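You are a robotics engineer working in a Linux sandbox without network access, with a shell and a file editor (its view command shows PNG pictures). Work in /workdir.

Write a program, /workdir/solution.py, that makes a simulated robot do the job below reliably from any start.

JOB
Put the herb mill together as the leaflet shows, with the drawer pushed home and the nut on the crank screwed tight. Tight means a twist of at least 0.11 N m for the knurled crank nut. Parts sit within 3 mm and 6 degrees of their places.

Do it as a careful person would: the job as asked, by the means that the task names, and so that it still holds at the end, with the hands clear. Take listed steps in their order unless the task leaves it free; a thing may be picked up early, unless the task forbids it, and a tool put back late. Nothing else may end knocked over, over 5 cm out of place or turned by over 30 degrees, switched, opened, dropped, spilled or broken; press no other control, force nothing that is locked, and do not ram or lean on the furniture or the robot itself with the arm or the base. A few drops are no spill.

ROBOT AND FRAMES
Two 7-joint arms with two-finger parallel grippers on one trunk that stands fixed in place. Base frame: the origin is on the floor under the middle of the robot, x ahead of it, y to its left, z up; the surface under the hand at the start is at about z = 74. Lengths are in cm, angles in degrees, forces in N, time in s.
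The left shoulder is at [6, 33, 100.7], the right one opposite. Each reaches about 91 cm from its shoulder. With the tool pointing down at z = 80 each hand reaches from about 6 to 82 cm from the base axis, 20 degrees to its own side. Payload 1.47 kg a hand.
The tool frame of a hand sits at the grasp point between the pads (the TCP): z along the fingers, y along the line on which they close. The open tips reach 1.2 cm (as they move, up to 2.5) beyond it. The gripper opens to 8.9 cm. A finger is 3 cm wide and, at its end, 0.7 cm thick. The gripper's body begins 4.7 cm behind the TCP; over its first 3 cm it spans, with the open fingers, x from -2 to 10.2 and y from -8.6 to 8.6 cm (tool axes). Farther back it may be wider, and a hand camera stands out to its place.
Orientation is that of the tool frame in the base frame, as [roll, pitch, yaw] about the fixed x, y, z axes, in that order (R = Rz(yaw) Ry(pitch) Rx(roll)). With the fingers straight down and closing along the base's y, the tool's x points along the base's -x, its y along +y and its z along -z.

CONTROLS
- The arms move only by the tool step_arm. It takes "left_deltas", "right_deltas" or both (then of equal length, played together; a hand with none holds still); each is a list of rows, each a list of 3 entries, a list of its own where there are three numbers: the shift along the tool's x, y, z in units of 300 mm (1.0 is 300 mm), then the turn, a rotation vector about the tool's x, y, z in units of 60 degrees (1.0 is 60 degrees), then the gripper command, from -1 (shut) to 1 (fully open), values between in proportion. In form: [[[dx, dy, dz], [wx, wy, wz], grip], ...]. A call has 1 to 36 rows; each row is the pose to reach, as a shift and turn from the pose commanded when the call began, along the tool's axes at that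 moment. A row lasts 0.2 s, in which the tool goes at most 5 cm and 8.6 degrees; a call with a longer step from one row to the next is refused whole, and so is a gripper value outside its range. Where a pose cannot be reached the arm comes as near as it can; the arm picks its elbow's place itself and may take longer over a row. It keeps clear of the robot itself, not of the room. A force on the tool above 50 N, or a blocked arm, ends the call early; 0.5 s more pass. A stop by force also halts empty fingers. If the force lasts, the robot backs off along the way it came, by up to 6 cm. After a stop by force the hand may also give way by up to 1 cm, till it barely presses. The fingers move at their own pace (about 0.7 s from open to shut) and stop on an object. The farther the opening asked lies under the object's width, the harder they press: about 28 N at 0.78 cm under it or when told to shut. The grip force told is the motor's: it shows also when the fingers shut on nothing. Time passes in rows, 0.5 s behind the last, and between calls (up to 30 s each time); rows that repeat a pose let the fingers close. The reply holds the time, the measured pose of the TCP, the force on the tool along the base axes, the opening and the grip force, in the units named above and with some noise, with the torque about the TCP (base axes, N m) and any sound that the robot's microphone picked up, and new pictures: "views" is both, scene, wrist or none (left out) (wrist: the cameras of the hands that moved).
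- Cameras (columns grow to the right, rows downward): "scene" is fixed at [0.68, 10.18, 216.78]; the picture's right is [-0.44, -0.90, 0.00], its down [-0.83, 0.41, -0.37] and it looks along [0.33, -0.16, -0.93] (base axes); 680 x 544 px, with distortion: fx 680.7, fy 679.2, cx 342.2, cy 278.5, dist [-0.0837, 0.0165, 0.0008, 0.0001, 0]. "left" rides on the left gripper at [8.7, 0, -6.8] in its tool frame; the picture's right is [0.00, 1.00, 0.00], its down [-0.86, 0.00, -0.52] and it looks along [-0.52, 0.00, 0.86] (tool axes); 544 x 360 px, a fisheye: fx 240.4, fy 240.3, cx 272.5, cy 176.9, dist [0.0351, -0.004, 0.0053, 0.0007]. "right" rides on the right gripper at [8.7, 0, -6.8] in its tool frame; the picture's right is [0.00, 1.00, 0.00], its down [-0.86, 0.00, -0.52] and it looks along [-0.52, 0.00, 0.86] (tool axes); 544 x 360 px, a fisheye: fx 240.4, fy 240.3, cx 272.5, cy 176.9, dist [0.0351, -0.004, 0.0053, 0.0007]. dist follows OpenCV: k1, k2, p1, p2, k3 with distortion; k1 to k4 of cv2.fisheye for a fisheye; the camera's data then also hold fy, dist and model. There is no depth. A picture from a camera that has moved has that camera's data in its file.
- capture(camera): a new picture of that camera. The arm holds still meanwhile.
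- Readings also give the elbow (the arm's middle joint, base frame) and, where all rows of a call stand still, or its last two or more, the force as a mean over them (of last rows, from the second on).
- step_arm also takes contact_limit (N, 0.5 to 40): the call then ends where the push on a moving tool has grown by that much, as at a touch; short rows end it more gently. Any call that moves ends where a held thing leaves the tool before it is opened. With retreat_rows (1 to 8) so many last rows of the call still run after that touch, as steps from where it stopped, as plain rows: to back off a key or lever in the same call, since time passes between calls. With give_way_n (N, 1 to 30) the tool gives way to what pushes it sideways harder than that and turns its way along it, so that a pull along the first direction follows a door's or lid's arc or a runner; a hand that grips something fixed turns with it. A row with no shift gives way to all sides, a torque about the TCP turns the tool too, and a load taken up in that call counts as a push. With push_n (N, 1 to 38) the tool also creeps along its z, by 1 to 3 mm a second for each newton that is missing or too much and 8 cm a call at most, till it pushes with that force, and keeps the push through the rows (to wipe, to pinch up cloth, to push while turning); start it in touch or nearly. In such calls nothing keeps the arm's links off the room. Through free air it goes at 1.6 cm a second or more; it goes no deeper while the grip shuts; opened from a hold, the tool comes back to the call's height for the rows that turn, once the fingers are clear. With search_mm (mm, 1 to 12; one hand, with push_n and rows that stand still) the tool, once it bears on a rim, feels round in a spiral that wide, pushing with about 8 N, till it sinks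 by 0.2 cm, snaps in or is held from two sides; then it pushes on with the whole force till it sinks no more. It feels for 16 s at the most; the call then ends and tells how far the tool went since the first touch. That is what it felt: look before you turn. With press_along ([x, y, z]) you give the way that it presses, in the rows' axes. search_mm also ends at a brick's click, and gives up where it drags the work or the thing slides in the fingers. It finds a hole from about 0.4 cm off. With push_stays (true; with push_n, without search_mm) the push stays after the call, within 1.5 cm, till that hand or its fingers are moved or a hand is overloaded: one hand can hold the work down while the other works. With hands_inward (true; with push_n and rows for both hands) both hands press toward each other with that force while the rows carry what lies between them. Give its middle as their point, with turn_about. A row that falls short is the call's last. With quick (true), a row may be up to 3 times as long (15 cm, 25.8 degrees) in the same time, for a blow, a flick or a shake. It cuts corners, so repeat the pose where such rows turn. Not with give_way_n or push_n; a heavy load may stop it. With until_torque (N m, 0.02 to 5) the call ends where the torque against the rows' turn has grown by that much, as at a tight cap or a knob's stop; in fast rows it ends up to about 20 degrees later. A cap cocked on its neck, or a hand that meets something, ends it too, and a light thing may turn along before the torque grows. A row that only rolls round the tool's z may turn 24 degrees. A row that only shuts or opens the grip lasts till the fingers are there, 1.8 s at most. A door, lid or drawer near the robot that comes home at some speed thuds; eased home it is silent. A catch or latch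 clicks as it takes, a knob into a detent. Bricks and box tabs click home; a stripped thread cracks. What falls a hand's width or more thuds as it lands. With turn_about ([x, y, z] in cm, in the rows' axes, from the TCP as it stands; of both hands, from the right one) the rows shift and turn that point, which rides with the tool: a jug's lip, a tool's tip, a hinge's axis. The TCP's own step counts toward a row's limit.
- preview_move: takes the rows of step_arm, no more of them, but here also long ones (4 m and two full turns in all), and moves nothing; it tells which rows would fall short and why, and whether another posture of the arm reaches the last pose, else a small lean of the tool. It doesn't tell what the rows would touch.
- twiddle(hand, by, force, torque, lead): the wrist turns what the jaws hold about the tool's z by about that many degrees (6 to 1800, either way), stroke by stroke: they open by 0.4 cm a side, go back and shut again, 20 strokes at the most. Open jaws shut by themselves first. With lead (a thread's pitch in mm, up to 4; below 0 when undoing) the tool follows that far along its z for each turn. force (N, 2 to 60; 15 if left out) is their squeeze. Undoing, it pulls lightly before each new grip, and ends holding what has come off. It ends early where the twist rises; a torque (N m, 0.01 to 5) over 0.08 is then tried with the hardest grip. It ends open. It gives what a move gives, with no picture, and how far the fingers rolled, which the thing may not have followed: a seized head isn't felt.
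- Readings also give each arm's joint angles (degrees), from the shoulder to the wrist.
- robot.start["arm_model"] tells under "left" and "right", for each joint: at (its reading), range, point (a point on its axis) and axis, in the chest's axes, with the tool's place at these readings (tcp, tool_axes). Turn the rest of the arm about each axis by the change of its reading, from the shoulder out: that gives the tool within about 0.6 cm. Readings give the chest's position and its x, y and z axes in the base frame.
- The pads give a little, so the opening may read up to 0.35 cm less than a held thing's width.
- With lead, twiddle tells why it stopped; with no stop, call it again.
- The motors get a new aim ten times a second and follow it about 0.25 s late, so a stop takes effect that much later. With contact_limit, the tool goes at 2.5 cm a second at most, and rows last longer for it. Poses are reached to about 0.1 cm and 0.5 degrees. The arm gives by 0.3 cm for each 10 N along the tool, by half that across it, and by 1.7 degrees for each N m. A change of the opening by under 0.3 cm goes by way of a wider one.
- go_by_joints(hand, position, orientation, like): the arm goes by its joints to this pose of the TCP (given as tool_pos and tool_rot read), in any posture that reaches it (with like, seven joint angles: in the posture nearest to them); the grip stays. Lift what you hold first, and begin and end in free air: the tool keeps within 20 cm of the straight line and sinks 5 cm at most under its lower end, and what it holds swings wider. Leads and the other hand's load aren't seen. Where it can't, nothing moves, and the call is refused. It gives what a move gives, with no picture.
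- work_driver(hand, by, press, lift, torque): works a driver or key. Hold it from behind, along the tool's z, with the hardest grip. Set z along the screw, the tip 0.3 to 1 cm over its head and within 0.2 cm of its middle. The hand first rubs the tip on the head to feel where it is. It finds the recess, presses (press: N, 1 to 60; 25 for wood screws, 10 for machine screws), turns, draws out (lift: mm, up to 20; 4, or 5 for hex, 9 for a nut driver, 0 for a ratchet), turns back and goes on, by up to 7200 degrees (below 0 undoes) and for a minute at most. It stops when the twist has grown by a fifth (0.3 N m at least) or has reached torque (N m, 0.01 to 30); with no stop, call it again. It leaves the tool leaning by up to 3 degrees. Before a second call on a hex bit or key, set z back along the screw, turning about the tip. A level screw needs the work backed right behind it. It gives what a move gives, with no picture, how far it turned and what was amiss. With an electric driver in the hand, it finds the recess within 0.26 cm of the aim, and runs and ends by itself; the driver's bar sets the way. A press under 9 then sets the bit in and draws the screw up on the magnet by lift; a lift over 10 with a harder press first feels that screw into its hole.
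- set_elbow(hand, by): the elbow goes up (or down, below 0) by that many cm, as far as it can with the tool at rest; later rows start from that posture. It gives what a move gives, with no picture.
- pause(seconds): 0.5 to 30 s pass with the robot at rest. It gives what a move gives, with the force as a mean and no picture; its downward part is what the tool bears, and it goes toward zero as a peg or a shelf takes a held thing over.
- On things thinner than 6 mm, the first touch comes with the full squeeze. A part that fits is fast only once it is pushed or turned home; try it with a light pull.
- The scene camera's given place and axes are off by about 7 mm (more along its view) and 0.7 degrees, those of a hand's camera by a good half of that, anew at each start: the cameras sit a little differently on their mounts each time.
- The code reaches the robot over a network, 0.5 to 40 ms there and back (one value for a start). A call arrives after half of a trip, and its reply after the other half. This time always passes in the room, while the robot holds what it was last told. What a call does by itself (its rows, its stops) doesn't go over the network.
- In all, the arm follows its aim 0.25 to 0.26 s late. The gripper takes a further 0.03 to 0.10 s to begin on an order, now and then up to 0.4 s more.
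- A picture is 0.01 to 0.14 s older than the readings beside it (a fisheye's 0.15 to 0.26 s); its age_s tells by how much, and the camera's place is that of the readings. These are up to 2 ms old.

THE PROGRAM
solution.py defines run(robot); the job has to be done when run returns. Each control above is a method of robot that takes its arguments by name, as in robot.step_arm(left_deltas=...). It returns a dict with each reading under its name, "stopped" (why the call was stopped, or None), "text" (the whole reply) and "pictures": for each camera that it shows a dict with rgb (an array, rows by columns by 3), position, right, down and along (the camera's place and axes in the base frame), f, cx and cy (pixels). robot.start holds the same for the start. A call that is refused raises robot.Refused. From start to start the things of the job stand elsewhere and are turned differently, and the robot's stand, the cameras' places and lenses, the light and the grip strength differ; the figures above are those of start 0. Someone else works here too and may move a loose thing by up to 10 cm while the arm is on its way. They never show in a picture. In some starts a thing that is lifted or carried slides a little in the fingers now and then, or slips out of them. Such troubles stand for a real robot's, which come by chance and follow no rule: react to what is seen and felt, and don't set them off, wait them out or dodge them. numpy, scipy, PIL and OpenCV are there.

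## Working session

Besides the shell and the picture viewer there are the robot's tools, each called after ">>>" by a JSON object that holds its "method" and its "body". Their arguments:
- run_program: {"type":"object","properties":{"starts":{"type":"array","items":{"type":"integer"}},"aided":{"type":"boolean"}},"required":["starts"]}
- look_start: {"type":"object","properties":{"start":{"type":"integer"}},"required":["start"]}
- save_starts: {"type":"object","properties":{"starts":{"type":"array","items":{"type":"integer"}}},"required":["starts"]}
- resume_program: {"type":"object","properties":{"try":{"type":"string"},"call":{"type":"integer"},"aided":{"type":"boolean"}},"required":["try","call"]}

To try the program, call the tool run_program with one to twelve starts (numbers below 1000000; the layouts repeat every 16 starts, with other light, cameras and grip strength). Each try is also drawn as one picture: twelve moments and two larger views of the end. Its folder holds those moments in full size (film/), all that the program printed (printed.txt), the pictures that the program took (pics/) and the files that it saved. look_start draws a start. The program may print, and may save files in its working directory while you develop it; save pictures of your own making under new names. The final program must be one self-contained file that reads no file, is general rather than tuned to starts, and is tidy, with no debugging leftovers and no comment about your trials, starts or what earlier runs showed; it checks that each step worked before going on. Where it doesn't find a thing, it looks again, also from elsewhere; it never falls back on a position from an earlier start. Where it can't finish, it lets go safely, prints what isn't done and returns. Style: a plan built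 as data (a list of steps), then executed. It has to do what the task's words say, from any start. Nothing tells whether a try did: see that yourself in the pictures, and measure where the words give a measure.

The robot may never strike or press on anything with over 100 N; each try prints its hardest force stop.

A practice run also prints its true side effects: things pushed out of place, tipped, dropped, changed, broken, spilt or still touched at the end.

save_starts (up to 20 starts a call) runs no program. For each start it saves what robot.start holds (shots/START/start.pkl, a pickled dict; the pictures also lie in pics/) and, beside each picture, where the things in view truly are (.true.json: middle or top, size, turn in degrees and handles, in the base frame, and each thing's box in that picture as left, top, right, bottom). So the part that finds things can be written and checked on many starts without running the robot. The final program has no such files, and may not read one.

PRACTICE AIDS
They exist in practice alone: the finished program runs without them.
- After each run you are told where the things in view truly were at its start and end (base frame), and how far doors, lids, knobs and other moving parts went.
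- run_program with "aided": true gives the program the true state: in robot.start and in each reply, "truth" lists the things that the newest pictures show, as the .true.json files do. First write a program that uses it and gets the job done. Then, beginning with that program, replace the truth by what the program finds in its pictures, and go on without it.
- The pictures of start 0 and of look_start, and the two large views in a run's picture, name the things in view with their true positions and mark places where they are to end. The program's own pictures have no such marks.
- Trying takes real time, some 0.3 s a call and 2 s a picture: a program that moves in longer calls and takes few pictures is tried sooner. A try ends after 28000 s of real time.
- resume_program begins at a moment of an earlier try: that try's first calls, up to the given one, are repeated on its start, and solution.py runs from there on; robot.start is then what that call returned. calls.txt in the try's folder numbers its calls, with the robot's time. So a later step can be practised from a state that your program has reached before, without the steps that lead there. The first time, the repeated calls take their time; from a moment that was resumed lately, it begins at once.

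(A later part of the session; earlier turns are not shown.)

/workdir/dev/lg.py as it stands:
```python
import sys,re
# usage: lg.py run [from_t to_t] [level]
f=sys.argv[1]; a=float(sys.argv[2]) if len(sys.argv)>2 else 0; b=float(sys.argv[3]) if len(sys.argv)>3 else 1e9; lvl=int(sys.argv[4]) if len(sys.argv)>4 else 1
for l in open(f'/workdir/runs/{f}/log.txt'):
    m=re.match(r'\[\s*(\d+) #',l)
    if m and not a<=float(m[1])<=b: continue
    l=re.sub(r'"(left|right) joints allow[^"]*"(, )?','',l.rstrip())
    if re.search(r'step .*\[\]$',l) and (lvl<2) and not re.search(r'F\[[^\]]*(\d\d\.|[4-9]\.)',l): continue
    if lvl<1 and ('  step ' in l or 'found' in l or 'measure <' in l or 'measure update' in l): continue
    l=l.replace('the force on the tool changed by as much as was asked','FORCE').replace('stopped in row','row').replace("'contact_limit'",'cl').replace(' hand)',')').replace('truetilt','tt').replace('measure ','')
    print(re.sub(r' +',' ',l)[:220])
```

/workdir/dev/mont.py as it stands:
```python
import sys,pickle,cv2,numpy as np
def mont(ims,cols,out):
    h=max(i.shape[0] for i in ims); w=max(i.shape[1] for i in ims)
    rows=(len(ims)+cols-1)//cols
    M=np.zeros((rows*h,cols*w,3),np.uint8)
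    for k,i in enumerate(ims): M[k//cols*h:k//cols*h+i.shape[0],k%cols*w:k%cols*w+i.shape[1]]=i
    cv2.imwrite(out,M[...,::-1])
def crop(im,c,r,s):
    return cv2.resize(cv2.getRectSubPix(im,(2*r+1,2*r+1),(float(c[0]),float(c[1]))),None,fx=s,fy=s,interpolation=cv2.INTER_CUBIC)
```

```bash
cd /workdir && cat build.sh && cat dev/harness.py && cat dev/t21.py dev/t22.py && ls runs/023_start177 && sed -n 90,106p runs/023_start177/calls.txt | cut -c1-260
```

```text
#!/bin/bash
cd /workdir
cat src/1_core.py src/2_shapes.py src/2b_parts.py src/3_vision.py src/3b_hunt.py src/4_arms.py src/5_scene.py src/6_planning.py src/7_job.py > solution.py
[ "$1" = dev ] && cat dev/harness.py $2 >> solution.py
python3 -c "import ast;ast.parse(open('solution.py').read())" && wc -l solution.py


# ======== DEV HARNESS
import pickle as _pk, time as _tm, builtins as _bi, traceback as _tb, sys as _sys
np.set_printoptions(precision=2, suppress=True, linewidth=200)
def _ctx():
    f = _sys._getframe(); n = []
    while f:
        if hasattr(Job, f.f_code.co_name) and f.f_code.co_name not in ('__init__', 'travel', 'bring'): n.append(f.f_code.co_name)
        f = f.f_back
    return '/'.join(n[::-1][-3:])
class Rec:
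    def __init__(s, r):
        s.r = r; s.Refused = r.Refused; s.start = r.start; s.log = [('start', {}, r.start)]; s.truth = {}; s.t = 0; s.t0 = _tm.time(); s.note(r.start); s.meas = []
    def note(s, rep):
        for x in rep.get('truth') or []: s.truth[x['name']] = x
        s.t = rep.get('time', s.t)
    def __getattr__(s, n):
        def f(**k):
            rep = getattr(s.r, n)(**k); s.note(rep); rep['tag'] = _ctx(); s.log.append((n, k, rep))
            if n != 'capture':
                extra = [l.split('; the commanded')[0][:150] for l in rep['text'].split('\n') if not l.startswith(('left_', 'right_', 'chest', 'time', 'pictures')) and 'so far' not in l and 'joints allow' not in l and l.strip()]
                o = {a: b for a, b in k.items() if 'deltas' not in a and a not in ('position', 'orientation', 'like')}
                hs = [h for h in HANDS if h + '_deltas' in k or k.get('hand') == h]
                if o or extra or any(norm(rep[h + '_ft_force']) > 4 for h in HANDS):
                    print('     ', n[:4], rep['tag'], o, *[f"{h[0]} {np.array(rep[h + '_tool_pos'])} F{rep[h + '_ft_force']} w{rep[h + '_grip_width']}" for h in hs], extra)
            return rep
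        return f
    def save(s):
        _pk.dump(s.log, open('rec.pkl', 'wb')); _pk.dump(s.meas, open('meas.pkl', 'wb'))
REC = None
def print(*a):
    with open('log.txt', 'a') as f: _bi.print(f"[{REC.t:4.0f} #{len(REC.log)-1}]", *a, file=f)
    if len(a) == 1: _bi.print(f"[{REC.t:.0f}]", *a)
TRUE = {BODY: 'herb mill body', DRAWER: 'powder drawer', RING: 'ring burr', SPINDLE: 'burr spindle', HOPPER: 'brass hopper', COVER: 'hopper cover', CRANK: 'mill crank', NUT: 'knurled crank nut'}
PERIOD = {BODY: 360, DRAWER: 360, RING: 180, SPINDLE: 90, HOPPER: 1e-3, COVER: 1e-3, CRANK: 360, NUT: 1e-3}
def true_pose(name):
    t = REC.truth.get(TRUE[name])
    if t is None: return None
    return standing(*t['centre'][:2], t['yaw'], t['foot_top_z'][0]) @ shift(x=-3.7 * (name == CRANK))
def _err(name, pose):
    T = true_pose(name)
    if T is None or pose is None: return ''
    return f"err {np.r_[origin(pose) - origin(T), wrap(yaw_of(pose) - yaw_of(T), PERIOD[name])]} truetilt {REC.truth[TRUE[name]]['tilt']}"
def _spy(cls, name, after=None, before=None):
    f = getattr(cls, name)
    def g(*a, **k):
        if before: before(*a, **k)
        r = f(*a, **k)
        if after: after(r, *a, **k)
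        return r
    setattr(cls, name, g)
def _measure(r, s, name, views, pose, slack, *a, **k):
    who = _sys._getframe(2).f_code.co_name
    if who in ('find_part', '<lambda>', 'match'): return
    REC.meas.append((len(REC.log) - 1, who, name, pose, slack, r, dict(s.poses), dict(s.seated), dict(views[0].mounts), s.stand))
    print('   measure', who, name, f'{r[1]:.2f}', origin(r[0]), f'yaw {yaw_of(r[0]):.1f} tilt {tilt_of(r[0]):.1f} moved', origin(r[0]) - origin(pose), _err(name, r[0]))
_spy(Scene, 'measure', _measure)
def _found(tag, name, r):
    print('   ' + tag, name, f'{r[0]:.2f}', f'{place(r[1], SHAPES[name].middle)} tilt {tilt_of(r[1]):.0f}', _err(name, r[1]) if tilt_of(r[1]) < 20 else REC.truth.get(TRUE[name]) and [REC.truth[TRUE[name]][k] for k in ('centre', 'tilt')])
_spy(Scene, 'find_part', lambda r, s, name, *a: r[1] is not None and _found('found', name, r))
def _scr(r, s, name, views, point=None, radius=0):
    for h in r[:2]: _found(f'HUNT {len(views)}v r{radius} score {h[0]:.2f}', name, h[1:])
    REC.meas.append((len(REC.log) - 1, 'hunt', name, point, radius, r, dict(s.poses), dict(s.seated), dict(views[0].mounts), s.stand, len(views)))
_spy(Scene, 'hunt', _scr)
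_spy(Scene, 'suspects', lambda r, s, name, v: print('   SUSPECTS', name, np.array(r).round().tolist(), s.fallen.get(name), REC.truth.get(TRUE[name], {}).get('centre')))
def _dump(s, *a):
    _pk.dump((s.scene.__dict__, dict(s.mounts)), open(f'scene{len(REC.log) - 1}.pkl', 'wb'))
_spy(Job, 'recover', None, _dump)
_spy(Job, 'study_body', lambda r, s, *a: print('   body', origin(s.scene.pose(BODY)), round(yaw_of(s.scene.pose(BODY)), 1), _err(BODY, s.scene.pose(BODY))))
_spy(Job, 'pick', lambda r, s, name, goals, fitting: print('  PICK', name, fitting, r and f'{s.held.hand} lean {tilt_of(turn(x=180) @ s.held.tool):.0f} twist {twist(s.held.hand, s.arms.aim[s.held.hand]):.0f} w {s.arms.width(s.held.hand)} goal {origin(s.held.goal)} {s.arms.reading[s.held.hand + "_joint angles"]}', _err(name, s.arms.pose(s.held.hand) @ inverse(s.held.tool)) if r else ''))
_spy(Job, 'insert', lambda r, s, seat, *a, **k: print('  INSERTED', s.held.name, origin(inverse(seat) @ s.arms.pose(s.held.hand) @ inverse(s.held.tool))))
_spy(Job, 'draw_body', None, lambda s, site, hand, *a: print('  DRAW', hand, origin(s.scene.pose(BODY)), '->', origin(site)))
for _n in ('survey', 'recover', 'slide_drawer_in', 'push_drawer_home', 'mount', 'start_nut', 'tighten_nut', 'turn_crank', 'inspect', 'set_aside'):
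    _spy(Job, _n, None, lambda s, *a, _n=_n: print(' STEP', _n, a[0] if a else '', f'real {_tm.time() - REC.t0:.0f}'))
_spy(Job, 'put_down', None, lambda s: print('  PUT', s.held.name, origin(s.held.goal), round(tilt_of(s.held.goal))))
PLAN = [Step(p.task, getattr(Job, p.skill.__name__), p.arguments) for p in PLAN]
_run = run
def run(robot):
    global REC
    REC = Rec(robot)
    try: _run(REC)
    except Exception: print(_tb.format_exc()); raise
    finally: print('end', ''); REC.save()
from ik import *
run,call=sys.argv[1],int(sys.argv[2])
L=pickle.load(open(f'/workdir/runs/{run}/rec.pkl','rb'))
last=[r for n,k,r in L[:call] if 'left_elbow' in r][-1]
n,k,r=L[call]
print(r['text'])
for h in HANDS:
    print(h,'before',last[h+'_tool_pos'],last[h+'_tool_rot'],last[h+'_joint angles'])
    print(ARM[h].fk(np.array(r[h+'_joint angles']))[1].round(1))
    if h+'_deltas' in k:
        B=pose_of(last,h)
        for i,(a,b,g) in enumerate(k[h+'_deltas']):
            p=B@shift(*np.array(a)*30)@turn(*np.array(b)*60); print(i+1,origin(p).round(1),np.round(yaw_and_lean(p)[0]),yaw_and_lean(p)[1].round())
for t in r.get('truth') or last.get('truth') or []: print(t['name'],t['centre'],t.get('yaw'))
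from ik import *
run=sys.argv[1]
L=pickle.load(open(f'/workdir/runs/{run}/rec.pkl','rb'))
for c in range(int(sys.argv[2]),int(sys.argv[3])):
    n,k,r=L[c]
    if 'left_elbow' not in r: continue
    h='left'; T=pose_of(r,h); P=ARM[h].fk(np.array(r[h+'_joint angles']))[1]
    print(c,r['tag'],origin(T),T[:3,2],'q',r[h+'_joint angles'],'F',r[h+'_ft_force'],'\n    elbow',P[3].round(1),'wrist',P[5].round(1),P[6].round(1),'model',(wrist_of(h,T)+SHOULDER[h]).round(1), r['stopped'], [l for l in r['text'].split('\n') if 'leant' in l or 'sound' in l or 'heard' in l])
for t in r.get('truth') or []: print(t['name'],t['centre'],t.get('yaw'))
calls.txt
film
film.png
pics
printed.txt
solution.py
90 225.7 s capture
91 243.3 s step_arm
92 243.3 s capture
93 244.0 s step_arm
94 246.2 s step_arm
95 246.9 s step_arm
96 248.4 s step_arm
97 249.9 s step_arm
98 251.5 s step_arm
99 254.8 s step_arm
100 257.1 s step_arm
101 258.6 s set_elbow
102 261.1 s step_arm
103 262.0 s step_arm
104 263.4 s step_arm
105 267.0 s step_arm
106 270.1 s step_arm
```

```bash
cd /workdir && cat dev/off.py && cat src/2b_parts.py && cat runs/023_start177/printed.txt
```

```text
import pickle,glob,sys,time,json,os
sys.path.insert(0,'/workdir/dev')
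_src=''.join(open(f).read() for f in sorted(glob.glob('/workdir/src/[1-9]*.py')))
exec(compile(_src,'/tmp/all.py','exec')); open('/tmp/all.py','w').write(_src)
from mont import mont
np.set_printoptions(precision=2, suppress=True, linewidth=200)
TRUE = {BODY: 'herb mill body', DRAWER: 'powder drawer', RING: 'ring burr', SPINDLE: 'burr spindle', HOPPER: 'brass hopper', COVER: 'hopper cover', CRANK: 'mill crank', NUT: 'knurled crank nut'}
PERIOD={BODY:360,DRAWER:360,RING:180,SPINDLE:90,HOPPER:1e-3,COVER:1e-3,CRANK:360,NUT:1e-3}
def true_pose(name,truth):
    t = truth.get(TRUE.get(name,name))
    if t is None: return None
    return standing(*t['centre'][:2], t['yaw'], t['foot_top_z'][0]) @ shift(x=-3.7 * (name == CRANK))
def pose_of(r,hand):
    a,b,c=r[hand+'_tool_rot']; return shift(*r[hand+'_tool_pos'])@turn(z=c)@turn(y=b)@turn(x=a)
def load(d,only=None):
    L=pickle.load(open(d+'/rec.pkl','rb')); mounts={h:MOUNT.copy() for h in HANDS}; V=[]; truth={}
    for i,(n,k,r) in enumerate(L):
        for x in r.get('truth') or []: truth[x['name']]=x
        if 'left_tool_pos' in r: last=r
        if n=='capture' and (only is None or only(i,r)):
            h=k['camera']; v=View(r['pictures'][h],h,pose_of(last,h),last[h+'_grip_width'],mounts); v.tag=r.get('tag',''); v.truth=dict(truth); v.call=i; V.append(v)
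    return V,mounts
def err(name,pose,truth):
    T=true_pose(name,truth); return np.r_[origin(pose)-origin(T),wrap(yaw_of(pose)-yaw_of(T),PERIOD[name]),tilt_of(pose)-truth[TRUE[name]]['tilt']]
def overlay(v,items,size=400,covers=(),full=False,gamma=.7):
    U=[];C=[]
    for shape,pose in items:
        p,g,gap,cl=v.match(shape,pose,2,covers); U.append(v.project(p)); C.append(cl*np.exp(-.5*(gap/.8)**2))
    u=np.vstack(U); c=np.concatenate(C); rgb=v.lens['rgb']
    if full or not len(u): im=cv2.resize(rgb,None,fx=size/544,fy=size/544,interpolation=cv2.INTER_CUBIC); q=(u+.5)*size/544-.5
    else:
        lo,hi=u.min(0),u.max(0); ctr=np.round((lo+hi)/2); r=int((hi-lo).max()/2+8); k=size/(2*r+1)
        im=cv2.resize(cv2.getRectSubPix(rgb,(2*r+1,2*r+1),tuple(map(float,ctr))),(size,size),interpolation=cv2.INTER_CUBIC); q=(u-ctr+r+.5)*k-.5
    im=(255*(im/255.)**gamma).astype(np.uint8)
    for a,w in zip(q,c): cv2.circle(im,(int(round(a[0]*8)),int(round(a[1]*8))),9,(int(255*(1-w)),int(255*w),0),-1,cv2.LINE_AA,3)
    return im
COL=sorted(glob.glob('/workdir/runs/01[34]_start*'))


# ---------------------------------------------------------------------------- the mill and the hand

BODY, DRAWER, RING, SPINDLE = "body", "drawer", "ring burr", "spindle"
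HOPPER, COVER, CRANK, NUT = "hopper", "cover", "crank", "nut"

COLLAR = Lathe([(2.78, 9), (2.78, 9.7)], [(2.35, 9), (2.35, 9.7)], slot=0.5)
LUGS = Box((2.2, 2.85), 0.35, (0, 0.58)), Box((-2.85, -2.2), 0.35, (0, 0.58))

# Each origin is at the foot. The body's mouth and the drawer's knob face -y, the crank's arm is along x.
SHAPES = {
    BODY: Shape(Box(6.58, 6.58, (0, 1.1)), Box(5.18, 5.18, (1.1, 7)), Box(5.45, 5.45, (7, 9)), COLLAR),
    DRAWER: Shape(Box(3.6, (-3.66, -2.91), (0, 4.4)), Box(2.42, (-2.91, 5.55), (0, 0.37)),
                  Box((2.42, 2.8), (-2.91, 6.1), (0, 3.88)), Box((-2.8, -2.42), (-2.91, 6.1), (0, 3.88)),
                  Box(2.42, (5.55, 6.1), (0, 3.88)),
                  Lathe([(0.48, 3.66), (0.48, 4.72), (0.98, 4.73), (0.98, 6.07)], pose=shift(z=2.15) @ turn(x=90))),
    RING: Shape(Lathe([(2.25, 0), (2.25, 2.2)], [(1.58, 0), (1.77, 2.2)]), *LUGS),
    SPINDLE: Shape(Lathe([(0.48, 0), (0.48, 2)]), Lathe([(1.45, 2), (1.45, 2.2), (0.7, 4.1)]),
                   Lathe([(0.58, 4.1), (0.58, 10.74)]), Box(0.41, 0.41, (10.74, 11.67)),
                   Lathe([(0.38, 11.67), (0.38, 12.85), (0.3, 12.96)])),
    HOPPER: Shape(Lathe([(2.67, 0), (2.67, 1.45), (3, 2.6), (3, 5.6)],
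                        [(2.42, 0), (2.42, 0.9), (1.85, 0.91), (1.85, 1.04), (2.38, 1.39), (2.75, 2.6), (2.75, 5.6)])),
    COVER: Shape(Lathe([(2.6, 0), (2.6, 0.57), (3, 0.58), (3, 1.08), (1.31, 1.09), (1.31, 2.44)],
                       [(0.61, 0), (0.61, 2.44)])),
    CRANK: Shape(Box(1.08, (0.48, 1.08), (0, 0.9)), Box(1.08, (-1.08, -0.48), (0, 0.9)),
                 Box((0.48, 1.08), 0.48, (0, 0.9)), Box((-1.08, -0.48), 0.48, (0, 0.9)), Box((1.08, 8), 0.72, (0, 0.3)),
                 Lathe([(1, 0.3), (1.2, 1), (1.2, 3.3), (0.8, 3.8)], pose=shift(x=7.35))),
    NUT: Shape(Lathe([(1, 0), (1, 0.49), (1.4, 0.5), (1.4, 1.47), (1.22, 1.79)], [(0.46, 0), (0.46, 1.4), (0, 1.41)])),
}
STAND = Shape(Lathe([(2.6, -0.2), (2.6, 2)]))
BOARD_FLOOR, BOARD_RIM, STAND_FLOOR, BODY_TOP, TALLEST_PART, TALLEST_MILL = 0.8, 1.1, 1.0, 9.0, 14.0, 22.0
BOARD = Shape(Box(13.5, 10, (0, BOARD_RIM)))

# The small features that tell how a thing is turned, and the turns to try.
DETAILS = {BODY: (Shape(COLLAR), (0, 90)), RING: (Shape(*LUGS), range(0, 180, 6))}
DEPTHS = (0.45, 0.15)


@dataclass(frozen=True)
class Grip:
    """A way to take a part: the spot in its own frame that lies between the pads, and the yaws about it."""
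    spot: tuple
    width: float
    opening: float
    yaws: tuple = tuple(range(0, 360, 15))
    fits: bool = True

    def tool(self, yaw=0, lean=0, aside=0, depth=DEPTHS[0]):
        """The tool's pose in the part's frame, with the finger tips at some depth beyond the spot."""
        return shift(*self.spot) @ turn(z=yaw) @ turn(y=lean) @ turn(x=180) @ shift(aside, 0, depth - tip(self.width))


@dataclass(frozen=True)
class Part:
    """How a part goes into the mill, in the body's frame, and how it may lie after a fall.

    It begins to enter lead_in before its seat. Within last_gap of the seat it is past every rim.
    """
    seat: tuple
    lead_in: float
    last_gap: float
    yaws: tuple
    grips: tuple
    fallen: tuple = ()
    lean: float = 0
    twists: tuple = ()
    way: tuple = (0, 0, -1)
    nose: tuple = (0, 0, 0)


ROUND, SQUARELY = tuple(range(0, 360, 45)), (0, 90, 180, 270)
ON_SIDE, UPSIDE_DOWN = turn(x=90), turn(x=180)
PARTS = {
    DRAWER: Part((0, -2.29, 2.2), 9.3, 0.3, (0,),
                 (Grip((0, -1.2, 1.95), 5.6, 8, (90, 270)), Grip((0, 5.83, 2.25), 0.55, 3, (0, 180), fits=False)),
                 (turn(y=90), turn(y=-90), UPSIDE_DOWN), way=(0, 1, 0), nose=(0, 6.1, 0)),
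    RING: Part((0, 0, 9), 1.0, 0.35, (0, 180), (Grip((0, 0, 1.35), 4.5, 7),),
               (ON_SIDE, UPSIDE_DOWN), twists=(3, -3, 7, -7)),
    SPINDLE: Part((0, 0, 7), 2.6, 0.8, ROUND,
                  (Grip((0, 0, 8.95), 1.2, 3.6), Grip((0, 0, 6.5), 1.2, 3),
                   Grip((0, 0, 0.3), 1, 3, fits=False), Grip((0, 0, 11.4), 1.1, 3, fits=False)),
                  (turn(x=95.7),), lean=70),
    HOPPER: Part((0, 0, 10.2), 1.3, 0.45, ROUND, (Grip((0, 0, 3.65), 6, 8.4),), (ON_SIDE, UPSIDE_DOWN)),
    COVER: Part((0, 0, 15.2), 5.1, 0.3, ROUND, (Grip((0, 0, 1.75), 2.6, 5), Grip((0, 0, 0.83), 6, 8.4, fits=False)),
                (turn(x=141), UPSIDE_DOWN)),
    CRANK: Part((0, 0, 17.75), 2.5, 0.45, SQUARELY,
                (Grip((0, 0, 0.6), 2.2, 4.7, (0, 180)), Grip((7.35, 0, 1.95), 2.4, 5, fits=False)),
                (ON_SIDE, turn(x=-90), turn(y=160)), twists=(12, -12, 25, -25, 40)),
    NUT: Part((0, 0, 18.68), 1.7, 0.2, ROUND, (Grip((0, 0, 1), 2.8, 5),), (ON_SIDE, UPSIDE_DOWN)),
}


def seats_of(name, body):
    return [body @ shift(*PARTS[name].seat) @ turn(z=yaw) for yaw in PARTS[name].yaws]


def resting(name, pose, level=TABLE):
    """A pose moved up or down till the part touches a level."""
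    return shift(z=level - place(pose, SHAPES[name].points)[:, 2].min()) @ pose


def lying(name, attitude, x, y, yaw, level=TABLE):
    """The pose in which a part rests in some attitude with its middle over a point."""
    return resting(name, standing(x, y, yaw) @ attitude @ shift(*-SHAPES[name].middle), level)


FULL_OPENING = 8.9


def tip(width):
    """How far the finger tips reach beyond the TCP at an opening."""
    return float(np.interp(width, [0.35, 1.46, 3, 4.5, 6, 7.46, 8.9], [2.48, 2.54, 2.5, 2.35, 2.1, 1.74, 1.24]))


def finger_blocks(width):
    """Both fingers with their linkage, in the tool frame."""
    half, end = width / 2, tip(width)
    sizes = [(1.5, 0.8, (end - 3.3, end)), (1.6, 2.0, (end - 4.8, end - 3.3)), (1.7, 4.2, (-4.7, end - 4.8))]
    return [Box(x, sorted((side * half, side * (half + thick))), z) for x, thick, z in sizes for side in (1, -1)]


@lru_cache(maxsize=None)
def hand_cloud(width):
    """Points all over the fingers, knuckles, palm, camera and wrist, in the tool frame."""
    body = (Box(2.2, 5.3 + 0.4 * width, (-9, -3.4)), Box((-5, 4), 5.5, (-17, -7.7)),
            Box((3, 10.8), 3, (-12.5, -5.5)), Box(5, 5, (-24, -17)))
    return np.vstack([Shape(box).skin(0.6) for box in finger_blocks(width)] + [Shape(box).skin(1.1) for box in body])
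seat the ring burr in the notches: a move ended early: stopped in row 14 (left hand): the arm was blocked (forearm on something outside); the commanded pose is now the measured one
seat the ring burr in the notches: the ring burr is no longer where it was
The herb mill is put together.
```

```bash
cd /workdir && cp solution.py solution_batch023.py.bak && ./build.sh dev
```

```text
2253 solution.py
```

>>> {"method": "run_program", "body": {"starts": [177,176], "aided": true}}

```text
start 177: the program ran to its end; ended at 696 s after 360 calls; force stops 0; side effects: none; picture: runs/024_start177/film.png
truly, at the start (base frame, cm): herb mill body middle [69.5, -0.9, 78.8], turned -131.0 degrees; powder drawer middle [64.7, 31.3, 77.0], turned -89.0 degrees; ring burr middle [76.4, 27.1, 75.8], turned -9.0 degrees; burr spindle middle [69.6, 15.9, 81.4], turned -89.0 degrees; brass hopper middle [53.6, -15.2, 76.8], turned -85.0 degrees; hopper cover middle [77.6, -32.1, 75.2], turned 82.0 degrees; mill crank middle [77.0, -20.9, 75.9], turned 91.0 degrees; knurled crank nut middle [72.1, -45.3, 75.7], turned 132.0 degrees; crank board middle [62.4, -36.0, 74.5], turned -83.0 degrees
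truly, at the end (base frame, cm): herb mill body middle [58.0, -0.4, 78.8], turned -133.0 degrees; powder drawer middle [56.4, 1.2, 78.4], turned -133.0 degrees; ring burr middle [58.0, -0.4, 84.1], turned -131.0 degrees; brass hopper middle [58.0, -0.5, 87.0], turned -83.0 degrees; hopper cover middle [58.0, -0.5, 90.4], turned 36.0 degrees; mill crank middle [55.7, -3.4, 93.6], turned -128.0 degrees; knurled crank nut middle [58.0, -0.5, 93.7], turned -175.0 degrees; crank board middle [62.4, -36.0, 74.5], turned -83.0 degrees; burr board middle [64.9, 23.8, 75.5], turned -89.0 degrees
[696] The herb mill is put together.

start 176: the program ran to its end; ended at 680 s after 353 calls; force stops 0; side effects: none; picture: runs/024_start176/film.png
truly, at the start (base frame, cm): herb mill body middle [58.1, -1.8, 78.8], turned 71.0 degrees; powder drawer middle [62.0, 29.5, 77.0], turned -90.0 degrees; ring burr middle [36.7, 8.2, 75.1], turned -85.0 degrees; burr spindle middle [66.6, 14.0, 81.4], turned -90.0 degrees; brass hopper middle [57.2, -15.6, 76.8], turned -14.0 degrees; hopper cover middle [45.7, -18.0, 75.2], turned 97.0 degrees; mill crank middle [40.4, -39.0, 75.9], turned 28.0 degrees; knurled crank nut middle [57.2, -32.8, 75.7], turned 138.0 degrees; crank board middle [61.1, -35.2, 74.5], turned -87.0 degrees; burr board middle [62.1, 22.0, 75.5], turned -90.0 degrees
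truly, at the end (base frame, cm): herb mill body middle [48.6, 0.6, 78.8], turned 69.0 degrees; powder drawer middle [50.8, -0.2, 78.4], turned 69.0 degrees; ring burr middle [48.6, 0.5, 84.1], turned -110.0 degrees; brass hopper middle [48.6, 0.5, 87.0], turned 10.0 degrees; hopper cover middle [48.6, 0.5, 90.4], turned 127.0 degrees; mill crank middle [49.8, 4.1, 93.6], turned 72.0 degrees; knurled crank nut middle [48.6, 0.5, 93.6], turned -138.0 degrees; crank board middle [61.1, -35.2, 74.5], turned -87.0 degrees; burr board middle [62.1, 22.0, 75.5], turned -90.0 degrees; mill leaflet middle [88.4, -24.8, 87.3], turned -84.0 degrees
[199] slide the drawer into the body: the drawer is no longer where it was
[680] The herb mill is put together.
```

```bash
cd /workdir && ls runs/023_start177/film runs/023_start177/pics | head -150 | tr '\n' ' '; echo; sed -n 76,125p runs/023_start177/calls.txt | tr '\n' ';'; echo; cat runs/023_start177/pics/$(ls runs/023_start177/pics | grep json | head -1)
```

```text
runs/023_start177/film: 00_0s.png 01_27s.png 02_63s.png 03_127s.png 04_163s.png 05_204s.png 06_257s.png 07_346s.png 08_429s.png 09_532s.png 10_660s.png 11_789s.png  runs/023_start177/pics: 000_left.json 000_left.png 000_right.json 000_right.png 000_scene.json 000_scene.png 007_left.json 007_left.png 008_right.json 008_right.png 011_left.json 011_left.png 012_right.json 012_right.png 014_left.json 014_left.png 015_right.json 015_right.png 018_left.json 018_left.png 019_right.json 019_right.png 024_left.json 024_left.png 027_left.json 027_left.png 029_left.json 029_left.png 033_right.json 033_right.png 036_right.json 036_right.png 038_right.json 038_right.png 042_left.json 042_left.png 048_right.json 048_right.png 060_left.json 060_left.png 063_left.json 063_left.png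 065_left.json 065_left.png 069_right.json 069_right.png 072_right.json 072_right.png 074_right.json 074_right.png 078_left.json 078_left.png 080_left.json 080_left.png 090_left.json 090_left.png 104_left.json 104_left.png 107_left.json 107_left.png 109_left.json 109_left.png 111_left.json 111_left.png 114_left.json 114_left.png 130_left.json 130_left.png 131_right.json 131_right.png 134_left.json 134_left.png 135_right.json 135_right.png 137_left.json 137_left.png 138_right.json 138_right.png 140_left.json 140_left.png 141_right.json 141_right.png 146_left.json 146_left.png 148_left.json 148_left.png 151_left.json 151_left.png 152_right.json 152_right.png 155_left.json 155_left.png 156_right.json 156_right.png 158_left.json 158_left.png 159_right.json 159_right.png 161_left.json 161_left.png 162_right.json 162_right.png 167_left.json 167_left.png 169_left.json 169_left.png 178_left.json 178_left.png 185_left.json 185_left.png 187_left.json 187_left.png 189_left.json 189_left.png 199_left.json 199_left.png 205_left.json 205_left.png 210_right.json 210_right.png 212_right.json 212_right.png 221_right.json 221_right.png 228_right.json 228_right.png 230_right.json 230_right.png 232_right.json 232_right.png 244_right.json 244_right.png 246_right.json 246_right.png 254_right.json 
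76 197.8 s step_arm;77 199.1 s step_arm;78 201.3 s step_arm;79 203.9 s step_arm;80 208.2 s step_arm;81 208.9 s step_arm;82 210.0 s step_arm;83 212.7 s step_arm;84 212.7 s capture;85 217.6 s step_arm;86 217.6 s capture;87 221.7 s step_arm;88 221.7 s capture;89 225.7 s step_arm;90 225.7 s capture;91 243.3 s step_arm;92 243.3 s capture;93 244.0 s step_arm;94 246.2 s step_arm;95 246.9 s step_arm;96 248.4 s step_arm;97 249.9 s step_arm;98 251.5 s step_arm;99 254.8 s step_arm;100 257.1 s step_arm;101 258.6 s set_elbow;102 261.1 s step_arm;103 262.0 s step_arm;104 263.4 s step_arm;105 267.0 s step_arm;106 270.1 s step_arm;107 270.1 s capture;108 270.1 s capture;109 273.2 s step_arm;110 273.2 s capture;111 273.3 s capture;112 276.7 s step_arm;113 276.7 s capture;114 276.8 s capture;115 279.9 s step_arm;116 279.9 s capture;117 279.9 s capture;118 300.7 s step_arm;119 302.3 s go_by_joints;120 306.4 s step_arm;121 306.4 s capture;122 309.5 s step_arm;123 309.5 s capture;124 313.0 s step_arm;125 315.8 s step_arm;
{"position": [19.27, 52.39, 117.15], "right": [-0.0013, 1.0, -0.0004], "down": [0.8553, 0.0013, 0.5182], "along": [0.5182, 0.0003, -0.8553], "f": 240.4, "cx": 272.5, "cy": 176.9, "fy": 240.3, "dist": [0.0351, -0.004, 0.0053, 0.0007], "model": "fisheye", "age_s": 0.168}
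```

```bash
cd /workdir && cat dev/lq.sh; W=220 dev/lq.sh 024_start177 180 330
```

```text
#!/bin/bash
# lq.sh run t0 t1 [level]
python3 /workdir/dev/lg.py $1 $2 $3 ${4:-1} | grep -v " found \|STEP survey\|STEP recover\|go_b \|genexpr\|set_e" | sed 's/\] *[0-9#]* *\] /] /; s/ err \[/ e[/; s/ goal \[[^]]*\] \[[^]]*\]//' | cut -c1-${W:-150}
[ 182 #68] PICK drawer True left lean 0 twist 3 w 5.58 e[-0.06 -0.06 -0. -0. ] tt 0
[ 186 #70] check_in_hand drawer 0.71 [48.45 8.2 76.22] yaw -132.5 tilt 0.6 moved [-0.02 -0.02 0.02] e[-0.05 0. 0.02 -0.46] tt 0
[ 186 #70] check_in_hand drawer 0.71 [48.45 8.2 76.22] yaw -132.5 tilt 0.6 moved [-0.02 -0.02 0.02] e[-0.05 0. 0.02 -0.46] tt 0
[ 186 #70] check_body body 0.59 [57.98 -0.33 74. ] yaw -132.5 tilt 0.0 moved [0.02 0.08 0. ] e[-0.02 0.07 0. 0.53] tt 0
[ 191 #75] INSERTED drawer [-0.02 0.72 0.08]
[ 196 #78] STEP push_drawer_home real 284
[ 205 #81] step push_drawer_home {cl: 8} l [50.7 6.3 79.92] F[-0.6, 0.7, 0.4] w0.0 ['row 19 (left): FORCE']
[ 210 #85] push_drawer_home drawer 0.77 [56.3 1.21 76.18] yaw -132.3 tilt 0.3 moved [ 0.02 -0.01 -0.02] e[-0.1 0.01 -0.02 0.68] tt 0
[ 210 #85] STEP mount ring burr real 301
[ 223 #91] HUNT 3v r10 score 0.45 ring burr 0.72 [76.36 27.1 75.85] tilt 17 e[-0.36 -0.01 0.89 1.2 ] tt 16
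[ 223 #91] HUNT 3v r10 score 0.40 ring burr 0.72 [76.36 27.1 75.85] tilt 17 e[-0.36 -0.02 0.9 0.76] tt 16
[ 223 #91] STEP set_aside ring burr real 329
[ 239 #93] update ring burr 0.79 [76.07 27.08 74.81] yaw 171.4 tilt 16.8 moved [ 0.02 -0.01 0.02] e[-0.33 -0.02 0.91 0.44] tt 16
[ 247 #100] PICK ring burr False left lean 24 twist 12 w 4.56 e[-0.31 -0.05 0.9 1.21] tt 16
[ 247 #100] PUT ring burr [56.5 46. 74. ] 0
[ 252 #102] set_ fetch/set_aside/put_down {'hand': 'left', 'by': 10} l [55.78 46.43 79.37] F[0.6, 0.0, -1.2] w4.56 ['left hand out of reach, approached as far as the arm can: row 1']
[ 254 #103] step fetch/set_aside/put_down {cl: 3} l [55.93 46.52 77.16] F[-0.5, 0.3, 0.0] w4.56 ['row 9 (left): FORCE']
[ 260 #107] update ring burr 0.83 [56.45 45.93 74. ] yaw 118.6 tilt 0.0 moved [-0.05 -0.07 -0. ] e[-0.05 -0.07 -0. -0.44] tt 0
[ 263 #109] update ring burr 0.74 [56.45 45.93 74. ] yaw 117.5 tilt 0.0 moved [-0. -0.01 0. ] e[-0.05 -0.07 0. -1.53] tt 0
[ 270 #116] PICK ring burr True left lean 0 twist -2 w 4.57 e[-0.04 -0.01 0.03 -1.5 ] tt 0
[ 275 #118] check_in_hand ring burr 0.69 [58. -0.3 85.5] yaw 47.6 tilt 0.6 moved [-0.02 -0.04 0.01] e[ 0. -0. -0. -1.36] tt 0
[ 275 #118] check_in_hand ring burr 0.70 [58. -0.33 85.51] yaw 47.7 tilt 0.8 moved [-0.03 -0.06 0.02] e[-0. -0.03 0.01 -1.35] tt 0
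[ 275 #118] check_body body 0.72 [57.97 -0.41 74. ] yaw -132.6 tilt 0.0 moved [-0.01 -0.08 0. ] e[-0.03 -0.01 0. 0.42] tt 0
[ 279 #121] step mount/insert {cl: 3} l [57.94 -0.43 86.39] F[-0.2, 0.1, -1.5] w4.57 ['row 6 (left): FORCE']
[ 279 #121] INSERTED ring burr [-0.05 0.01 0.14]
[ 282 #124] check_seat ring burr 0.80 [57.91 -0.42 83.1 ] yaw 49.0 tilt 3.1 moved [-0.03 0.01 0.1 ] e[-0.09 0.08 0.1 0.03] tt 0
[ 282 #124] STEP mount spindle real 413
[ 286 #126] update spindle 0.72 [69.57 15.87 75. ] yaw 90.0 tilt 0.0 moved [ 0.01 -0.04 -0. ] e[-0.03 -0.03 0. -1.03] tt 0
[ 291 #128] update spindle 0.69 [69.66 15.82 75. ] yaw 92.5 tilt 0.0 moved [ 0.09 -0.05 -0. ] e[ 0.06 -0.08 0. 1.53] tt 0
[ 298 #135] PICK spindle True left lean 0 twist 1 w 1.24 e[ 0.01 -0.06 -0.05 0. ] tt 0
[ 302 #137] check_in_hand spindle 0.68 [57.96 -0.35 85.03] yaw 92.6 tilt 0.3 moved [-0.08 0.03 0.04] e[-0.04 0.05 0.03 -0.42] tt 1
[ 302 #137] check_in_hand spindle 0.68 [57.95 -0.34 85.02] yaw 92.6 tilt 0.3 moved [-0.08 0.03 0.04] e[-0.05 0.06 0.02 -0.42] tt 1
[ 302 #137] check_body body 0.76 [57.95 -0.35 74. ] yaw -132.7 tilt 0.0 moved [-0.02 0.07 -0. ] e[-0.05 0.05 0. 0.32] tt 0
[ 306 #142] step mount/insert {cl: 3} l [58.05 -0.4 93.73] F[-0.3, 0.2, -1.2] w1.24 ['row 6 (left): FORCE']
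[ 311 #145] step mount/insert {cl: 3} l [57.98 -0.25 92.02] F[-0.2, 0.4, 0.6] w1.24 ['row 11 (left): FORCE']
[ 311 #145] INSERTED spindle [0.02 0.04 0.02]
[ 313 #148] check_seat spindle 0.77 [57.94 -0.35 81.32] yaw 90.3 tilt 1.4 moved [ 0.02 -0.02 0.32] e[-0.06 0.05 0.32 -0.7 ] tt 0
[ 313 #148] STEP mount hopper real 470
[ 322 #151] update hopper 0.88 [ 53.61 -15.23 74. ] yaw -0.0 tilt 0.0 moved [ 0.04 -0.05 0. ] e[ 0.01 -0.03 -0. -0. ] tt 0
[ 325 #153] update hopper 0.75 [ 53.54 -15.24 74. ] yaw -0.0 tilt 0.0 moved [-0.07 -0.01 0. ] e[-0.06 -0.04 0. 0. ] tt 0
```

```bash
cd /workdir/dev && python3 t22.py 024_start177 90 106 | cut -c1-260; python3 t21.py 024_start177 101 | tail -50 | cut -c1-200
```

```text
90 examine/look_around/look [74.27 24.7  87.79] [ 0.17 -0.01 -0.98] q [-11.5, 43.7, 27.2, 76.0, -23.1, 55.3, -70.5] F [-0.7, 0.0, -0.3] 
    elbow [ 29.6  35.4 118.7] wrist [ 62.9  27.5 110.8] [ 71.7  24.9 102.5] model [ 62.6  26.  110.8] None []
92 fetch/set_aside/pick [76.07 27.03 83.04] [ 0.13  0.05 -0.99] q [0.6, 50.0, 8.3, 67.8, -11.7, 55.7, 18.9] F [0.6, -0.4, 0.0] 
    elbow [ 31.8  32.  115.5] wrist [ 65.4  27.5 106.7] [74.1 26.3 98. ] model [ 65.3  26.7 106.5] None []
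94 fetch/set_aside/pick [76.01 27.07 82.11] [ 0.13  0.05 -0.99] q [0.6, 50.6, 8.1, 68.4, -11.8, 54.5, 19.0] F [0.3, 0.3, 0.7] 
    elbow [ 31.9  32.  115.3] wrist [ 65.4  27.5 105.7] [74.1 26.4 97. ] model [ 65.3  26.7 105.6] None []
95 fetch/set_aside/pick [76.09 27.14 78.02] [ 0.13  0.05 -0.99] q [0.8, 54.2, 7.5, 68.9, -12.2, 50.4, 19.3] F [0.0, 0.1, -0.4] 
    elbow [ 32.8  31.9 113.6] wrist [ 65.5  27.7 101.6] [74.2 26.5 92.9] model [ 65.4  26.8 101.5] None []
96 fetch/set_aside/pick [76.09 27.16 78.07] [ 0.13  0.05 -0.99] q [0.8, 54.2, 7.5, 68.9, -12.2, 50.4, 19.3] F [0.3, 0.2, -0.5] 
    elbow [ 32.8  31.9 113.6] wrist [ 65.5  27.7 101.6] [74.2 26.5 92.9] model [ 65.4  26.8 101.6] None []
97 fetch/set_aside/pick [76.2  27.12 77.98] [ 0.13  0.05 -0.99] q [0.9, 54.5, 7.5, 68.5, -12.2, 50.5, 19.3] F [-0.3, -0.6, -0.1] 
    elbow [ 32.9  31.9 113.5] wrist [ 65.6  27.6 101.5] [74.2 26.4 92.8] model [ 65.5  26.8 101.5] None []
98 fetch/set_aside/pick [76.12 27.   78.1 ] [ 0.13  0.05 -0.99] q [1.0, 54.3, 7.5, 68.8, -12.2, 50.5, 19.5] F [-0.4, -0.3, -0.6] 
    elbow [ 32.8  31.8 113.6] wrist [ 65.5  27.5 101.6] [74.1 26.3 92.8] model [ 65.4  26.7 101.6] None []
99 fetch/set_aside/pick [76.2  26.94 77.95] [ 0.13  0.05 -0.99] q [1.1, 54.6, 7.5, 68.3, -12.2, 50.6, 19.5] F [0.5, 0.3, -0.1] 
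    elbow [ 32.9  31.8 113.4] wrist [ 65.6  27.4 101.5] [74.3 26.2 92.8] model [ 65.5  26.7 101.5] None []
100 fetch/set_aside/pick [76.21 26.97 77.98] [ 0.13  0.05 -0.99] q [1.1, 54.5, 7.5, 68.4, -12.2, 50.5, 19.5] F [0.2, 0.8, 0.3] 
    elbow [ 32.9  31.8 113.5] wrist [ 65.6  27.4 101.6] [74.3 26.2 92.9] model [ 65.4  26.7 101.5] None []
101 fetch/set_aside/put_down [55.74 46.43 79.38] [ 0.29 -0.29 -0.91] q [-66.9, 28.5, 46.4, 127.9, 6.0, 23.1, -76.0] F [0.5, -0.5, -1.2] 
    elbow [ 16.2  47.3 124.7] wrist [ 42.2  49.4 101.1] [51.4 50.7 93.1] model [ 41.9  49.9 100.9] None []
102 fetch/set_aside/put_down [55.78 46.43 79.37] [ 0.29 -0.29 -0.91] q [-41.6, 21.6, 21.9, 126.3, 32.1, 27.2, -94.6] F [0.6, 0.0, -1.2] 
    elbow [ 18.8  41.7 126.1] wrist [ 43.6  47.7 102.1] [51.4 50.7 93. ] model [ 42.   49.9 100.9] None []
103 fetch/set_aside/put_down [55.93 46.52 77.16] [ 0.29 -0.29 -0.91] q [-41.6, 25.2, 22.2, 125.7, 32.5, 24.3, -96.0] F [-0.5, 0.3, 0.0] 
    elbow [ 19.9  42.7 125.1] wrist [ 44.   47.7 100. ] [51.6 50.8 90.8] model [42.1 49.9 98.8] stopped in row 9 (left hand): the force on the tool changed by as much as was asked; the commanded pose now lies on the row's line, as far along as the tool got []
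104 set_aside/put_down/release [55.92 46.51 77.16] [ 0.29 -0.29 -0.91] q [-41.6, 25.2, 22.2, 125.7, 32.5, 24.2, -96.0] F [0.5, 1.0, -0.3] 
    elbow [ 19.9  42.7 125.1] wrist [ 44.   47.7 100. ] [51.6 50.8 90.9] model [42.1 49.9 98.8] None []
105 set_aside/put_down/release [55.91 46.62 82.11] [ 0.29 -0.29 -0.91] q [-41.7, 18.0, 21.5, 125.7, 30.9, 31.1, -92.4] F [1.2, 0.1, -0.4] 
    elbow [ 17.5  40.7 127.1] wrist [ 43.6  48.  104.7] [51.6 50.9 95.8] model [ 42.   50.2 103.6] None []
herb mill body [58.0, -0.4, 78.8] -133.0
powder drawer [56.4, 1.2, 78.4] -133.0
ring burr [56.5, 46.0, 75.1] -61.0
burr spindle [69.6, 15.9, 81.4] -89.0
brass hopper [53.6, -15.2, 76.8] -85.0
hopper cover [77.6, -32.1, 75.2] 82.0
mill crank [77.0, -20.9, 75.9] 91.0
knurled crank nut [72.1, -45.3, 75.7] 132.0
burr board [64.9, 23.8, 75.5] -89.0
crank board [62.4, -36.0, 74.5] -83.0
right_mean force: [0.32, -0.07, 0.19]
right_ft_torque: [-0.01, 0.02, 0.01]
right_grip_width: 8.89
right_gripper_force: 0.0
right_joint angles: [1.5, 6.2, -14.8, 99.5, 1.4, 74.2, -13.4]
right_elbow: [14.11, -34.07, 129.45]
left joints allow a turn about the tool's z of: [150.0, -280.0]
chest position: [0.01, 0.02, 100.69]
chest axes: [[1.0, 0.0, 0.0], [0.0, 1.0, 0.0], [0.0, 0.0, 1.0]]
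left before [76.21, 26.97, 77.98] [-178.3, -7.9, 7.1] [1.1, 54.5, 7.5, 68.4, -12.2, 50.5, 19.5]
[[  6.   33.  100.7]
 [  6.   33.  100.7]
 [ 11.5  45.9 126.4]
 [ 16.2  47.3 124.7]
 [ 42.2  49.4 101.1]
 [ 42.2  49.4 101.1]
 [ 51.4  50.7  93.1]]
1 [76.2 27.  81.1] 7.0 [ 3. -8.  0.]
2 [76.2 27.  81.1] 7.0 [ 3. -8.  0.]
3 [74.2 28.9 81.1] 2.0 [ 1. -9.  0.]
4 [72.1 30.9 81. ] -3.0 [ -1. -10.   0.]
5 [70.1 32.8 81. ] -8.0 [ -3. -11.   0.]
6 [68.1 34.8 80.9] -14.0 [ -5. -11.   0.]
7 [66.1 36.8 80.7] -19.0 [ -7. -12.   0.]
8 [64.1 38.7 80.7] -24.0 [ -9. -13.   0.]
9 [62.  40.7 80.6] -29.0 [-11. -14.   0.]
10 [60.  42.6 80.5] -35.0 [-13. -15.   0.]
11 [58.  44.6 79.3] -40.0 [-15. -16.   0.]
12 [56.  46.5 79.2] -45.0 [-17. -17.   0.]
13 [56.  46.5 79.2] -45.0 [-17. -17.   0.]
14 [56.  46.5 79.2] -45.0 [-17. -17.   0.]
15 [56.  46.5 79.2] -45.0 [-17. -17.   0.]
right before [55.88, -44.16, 102.98] [179.7, -0.3, -0.2] [1.5, 6.2, -14.8, 99.5, 1.4, 74.2, -13.4]
[[  6.  -33.  100.7]
 [  6.  -33.  100.7]
 [  9.2 -32.9 129.8]
 [ 14.2 -34.1 129.3]
 [ 48.4 -42.2 127.6]
 [ 48.4 -42.2 127.6]
 [ 55.8 -44.  117.9]]
herb mill body [58.0, -0.4, 78.8] -133.0
powder drawer [56.4, 1.2, 78.4] -133.0
ring burr [56.3, 45.9, 77.3] -61.0
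burr spindle [69.6, 15.9, 81.4] -89.0
brass hopper [53.6, -15.2, 76.8] -85.0
hopper cover [77.6, -32.1, 75.2] 82.0
mill crank [77.0, -20.9, 75.9] 91.0
knurled crank nut [72.1, -45.3, 75.7] 132.0
burr board [64.9, 23.8, 75.5] -89.0
crank board [62.4, -36.0, 74.5] -83.0
```

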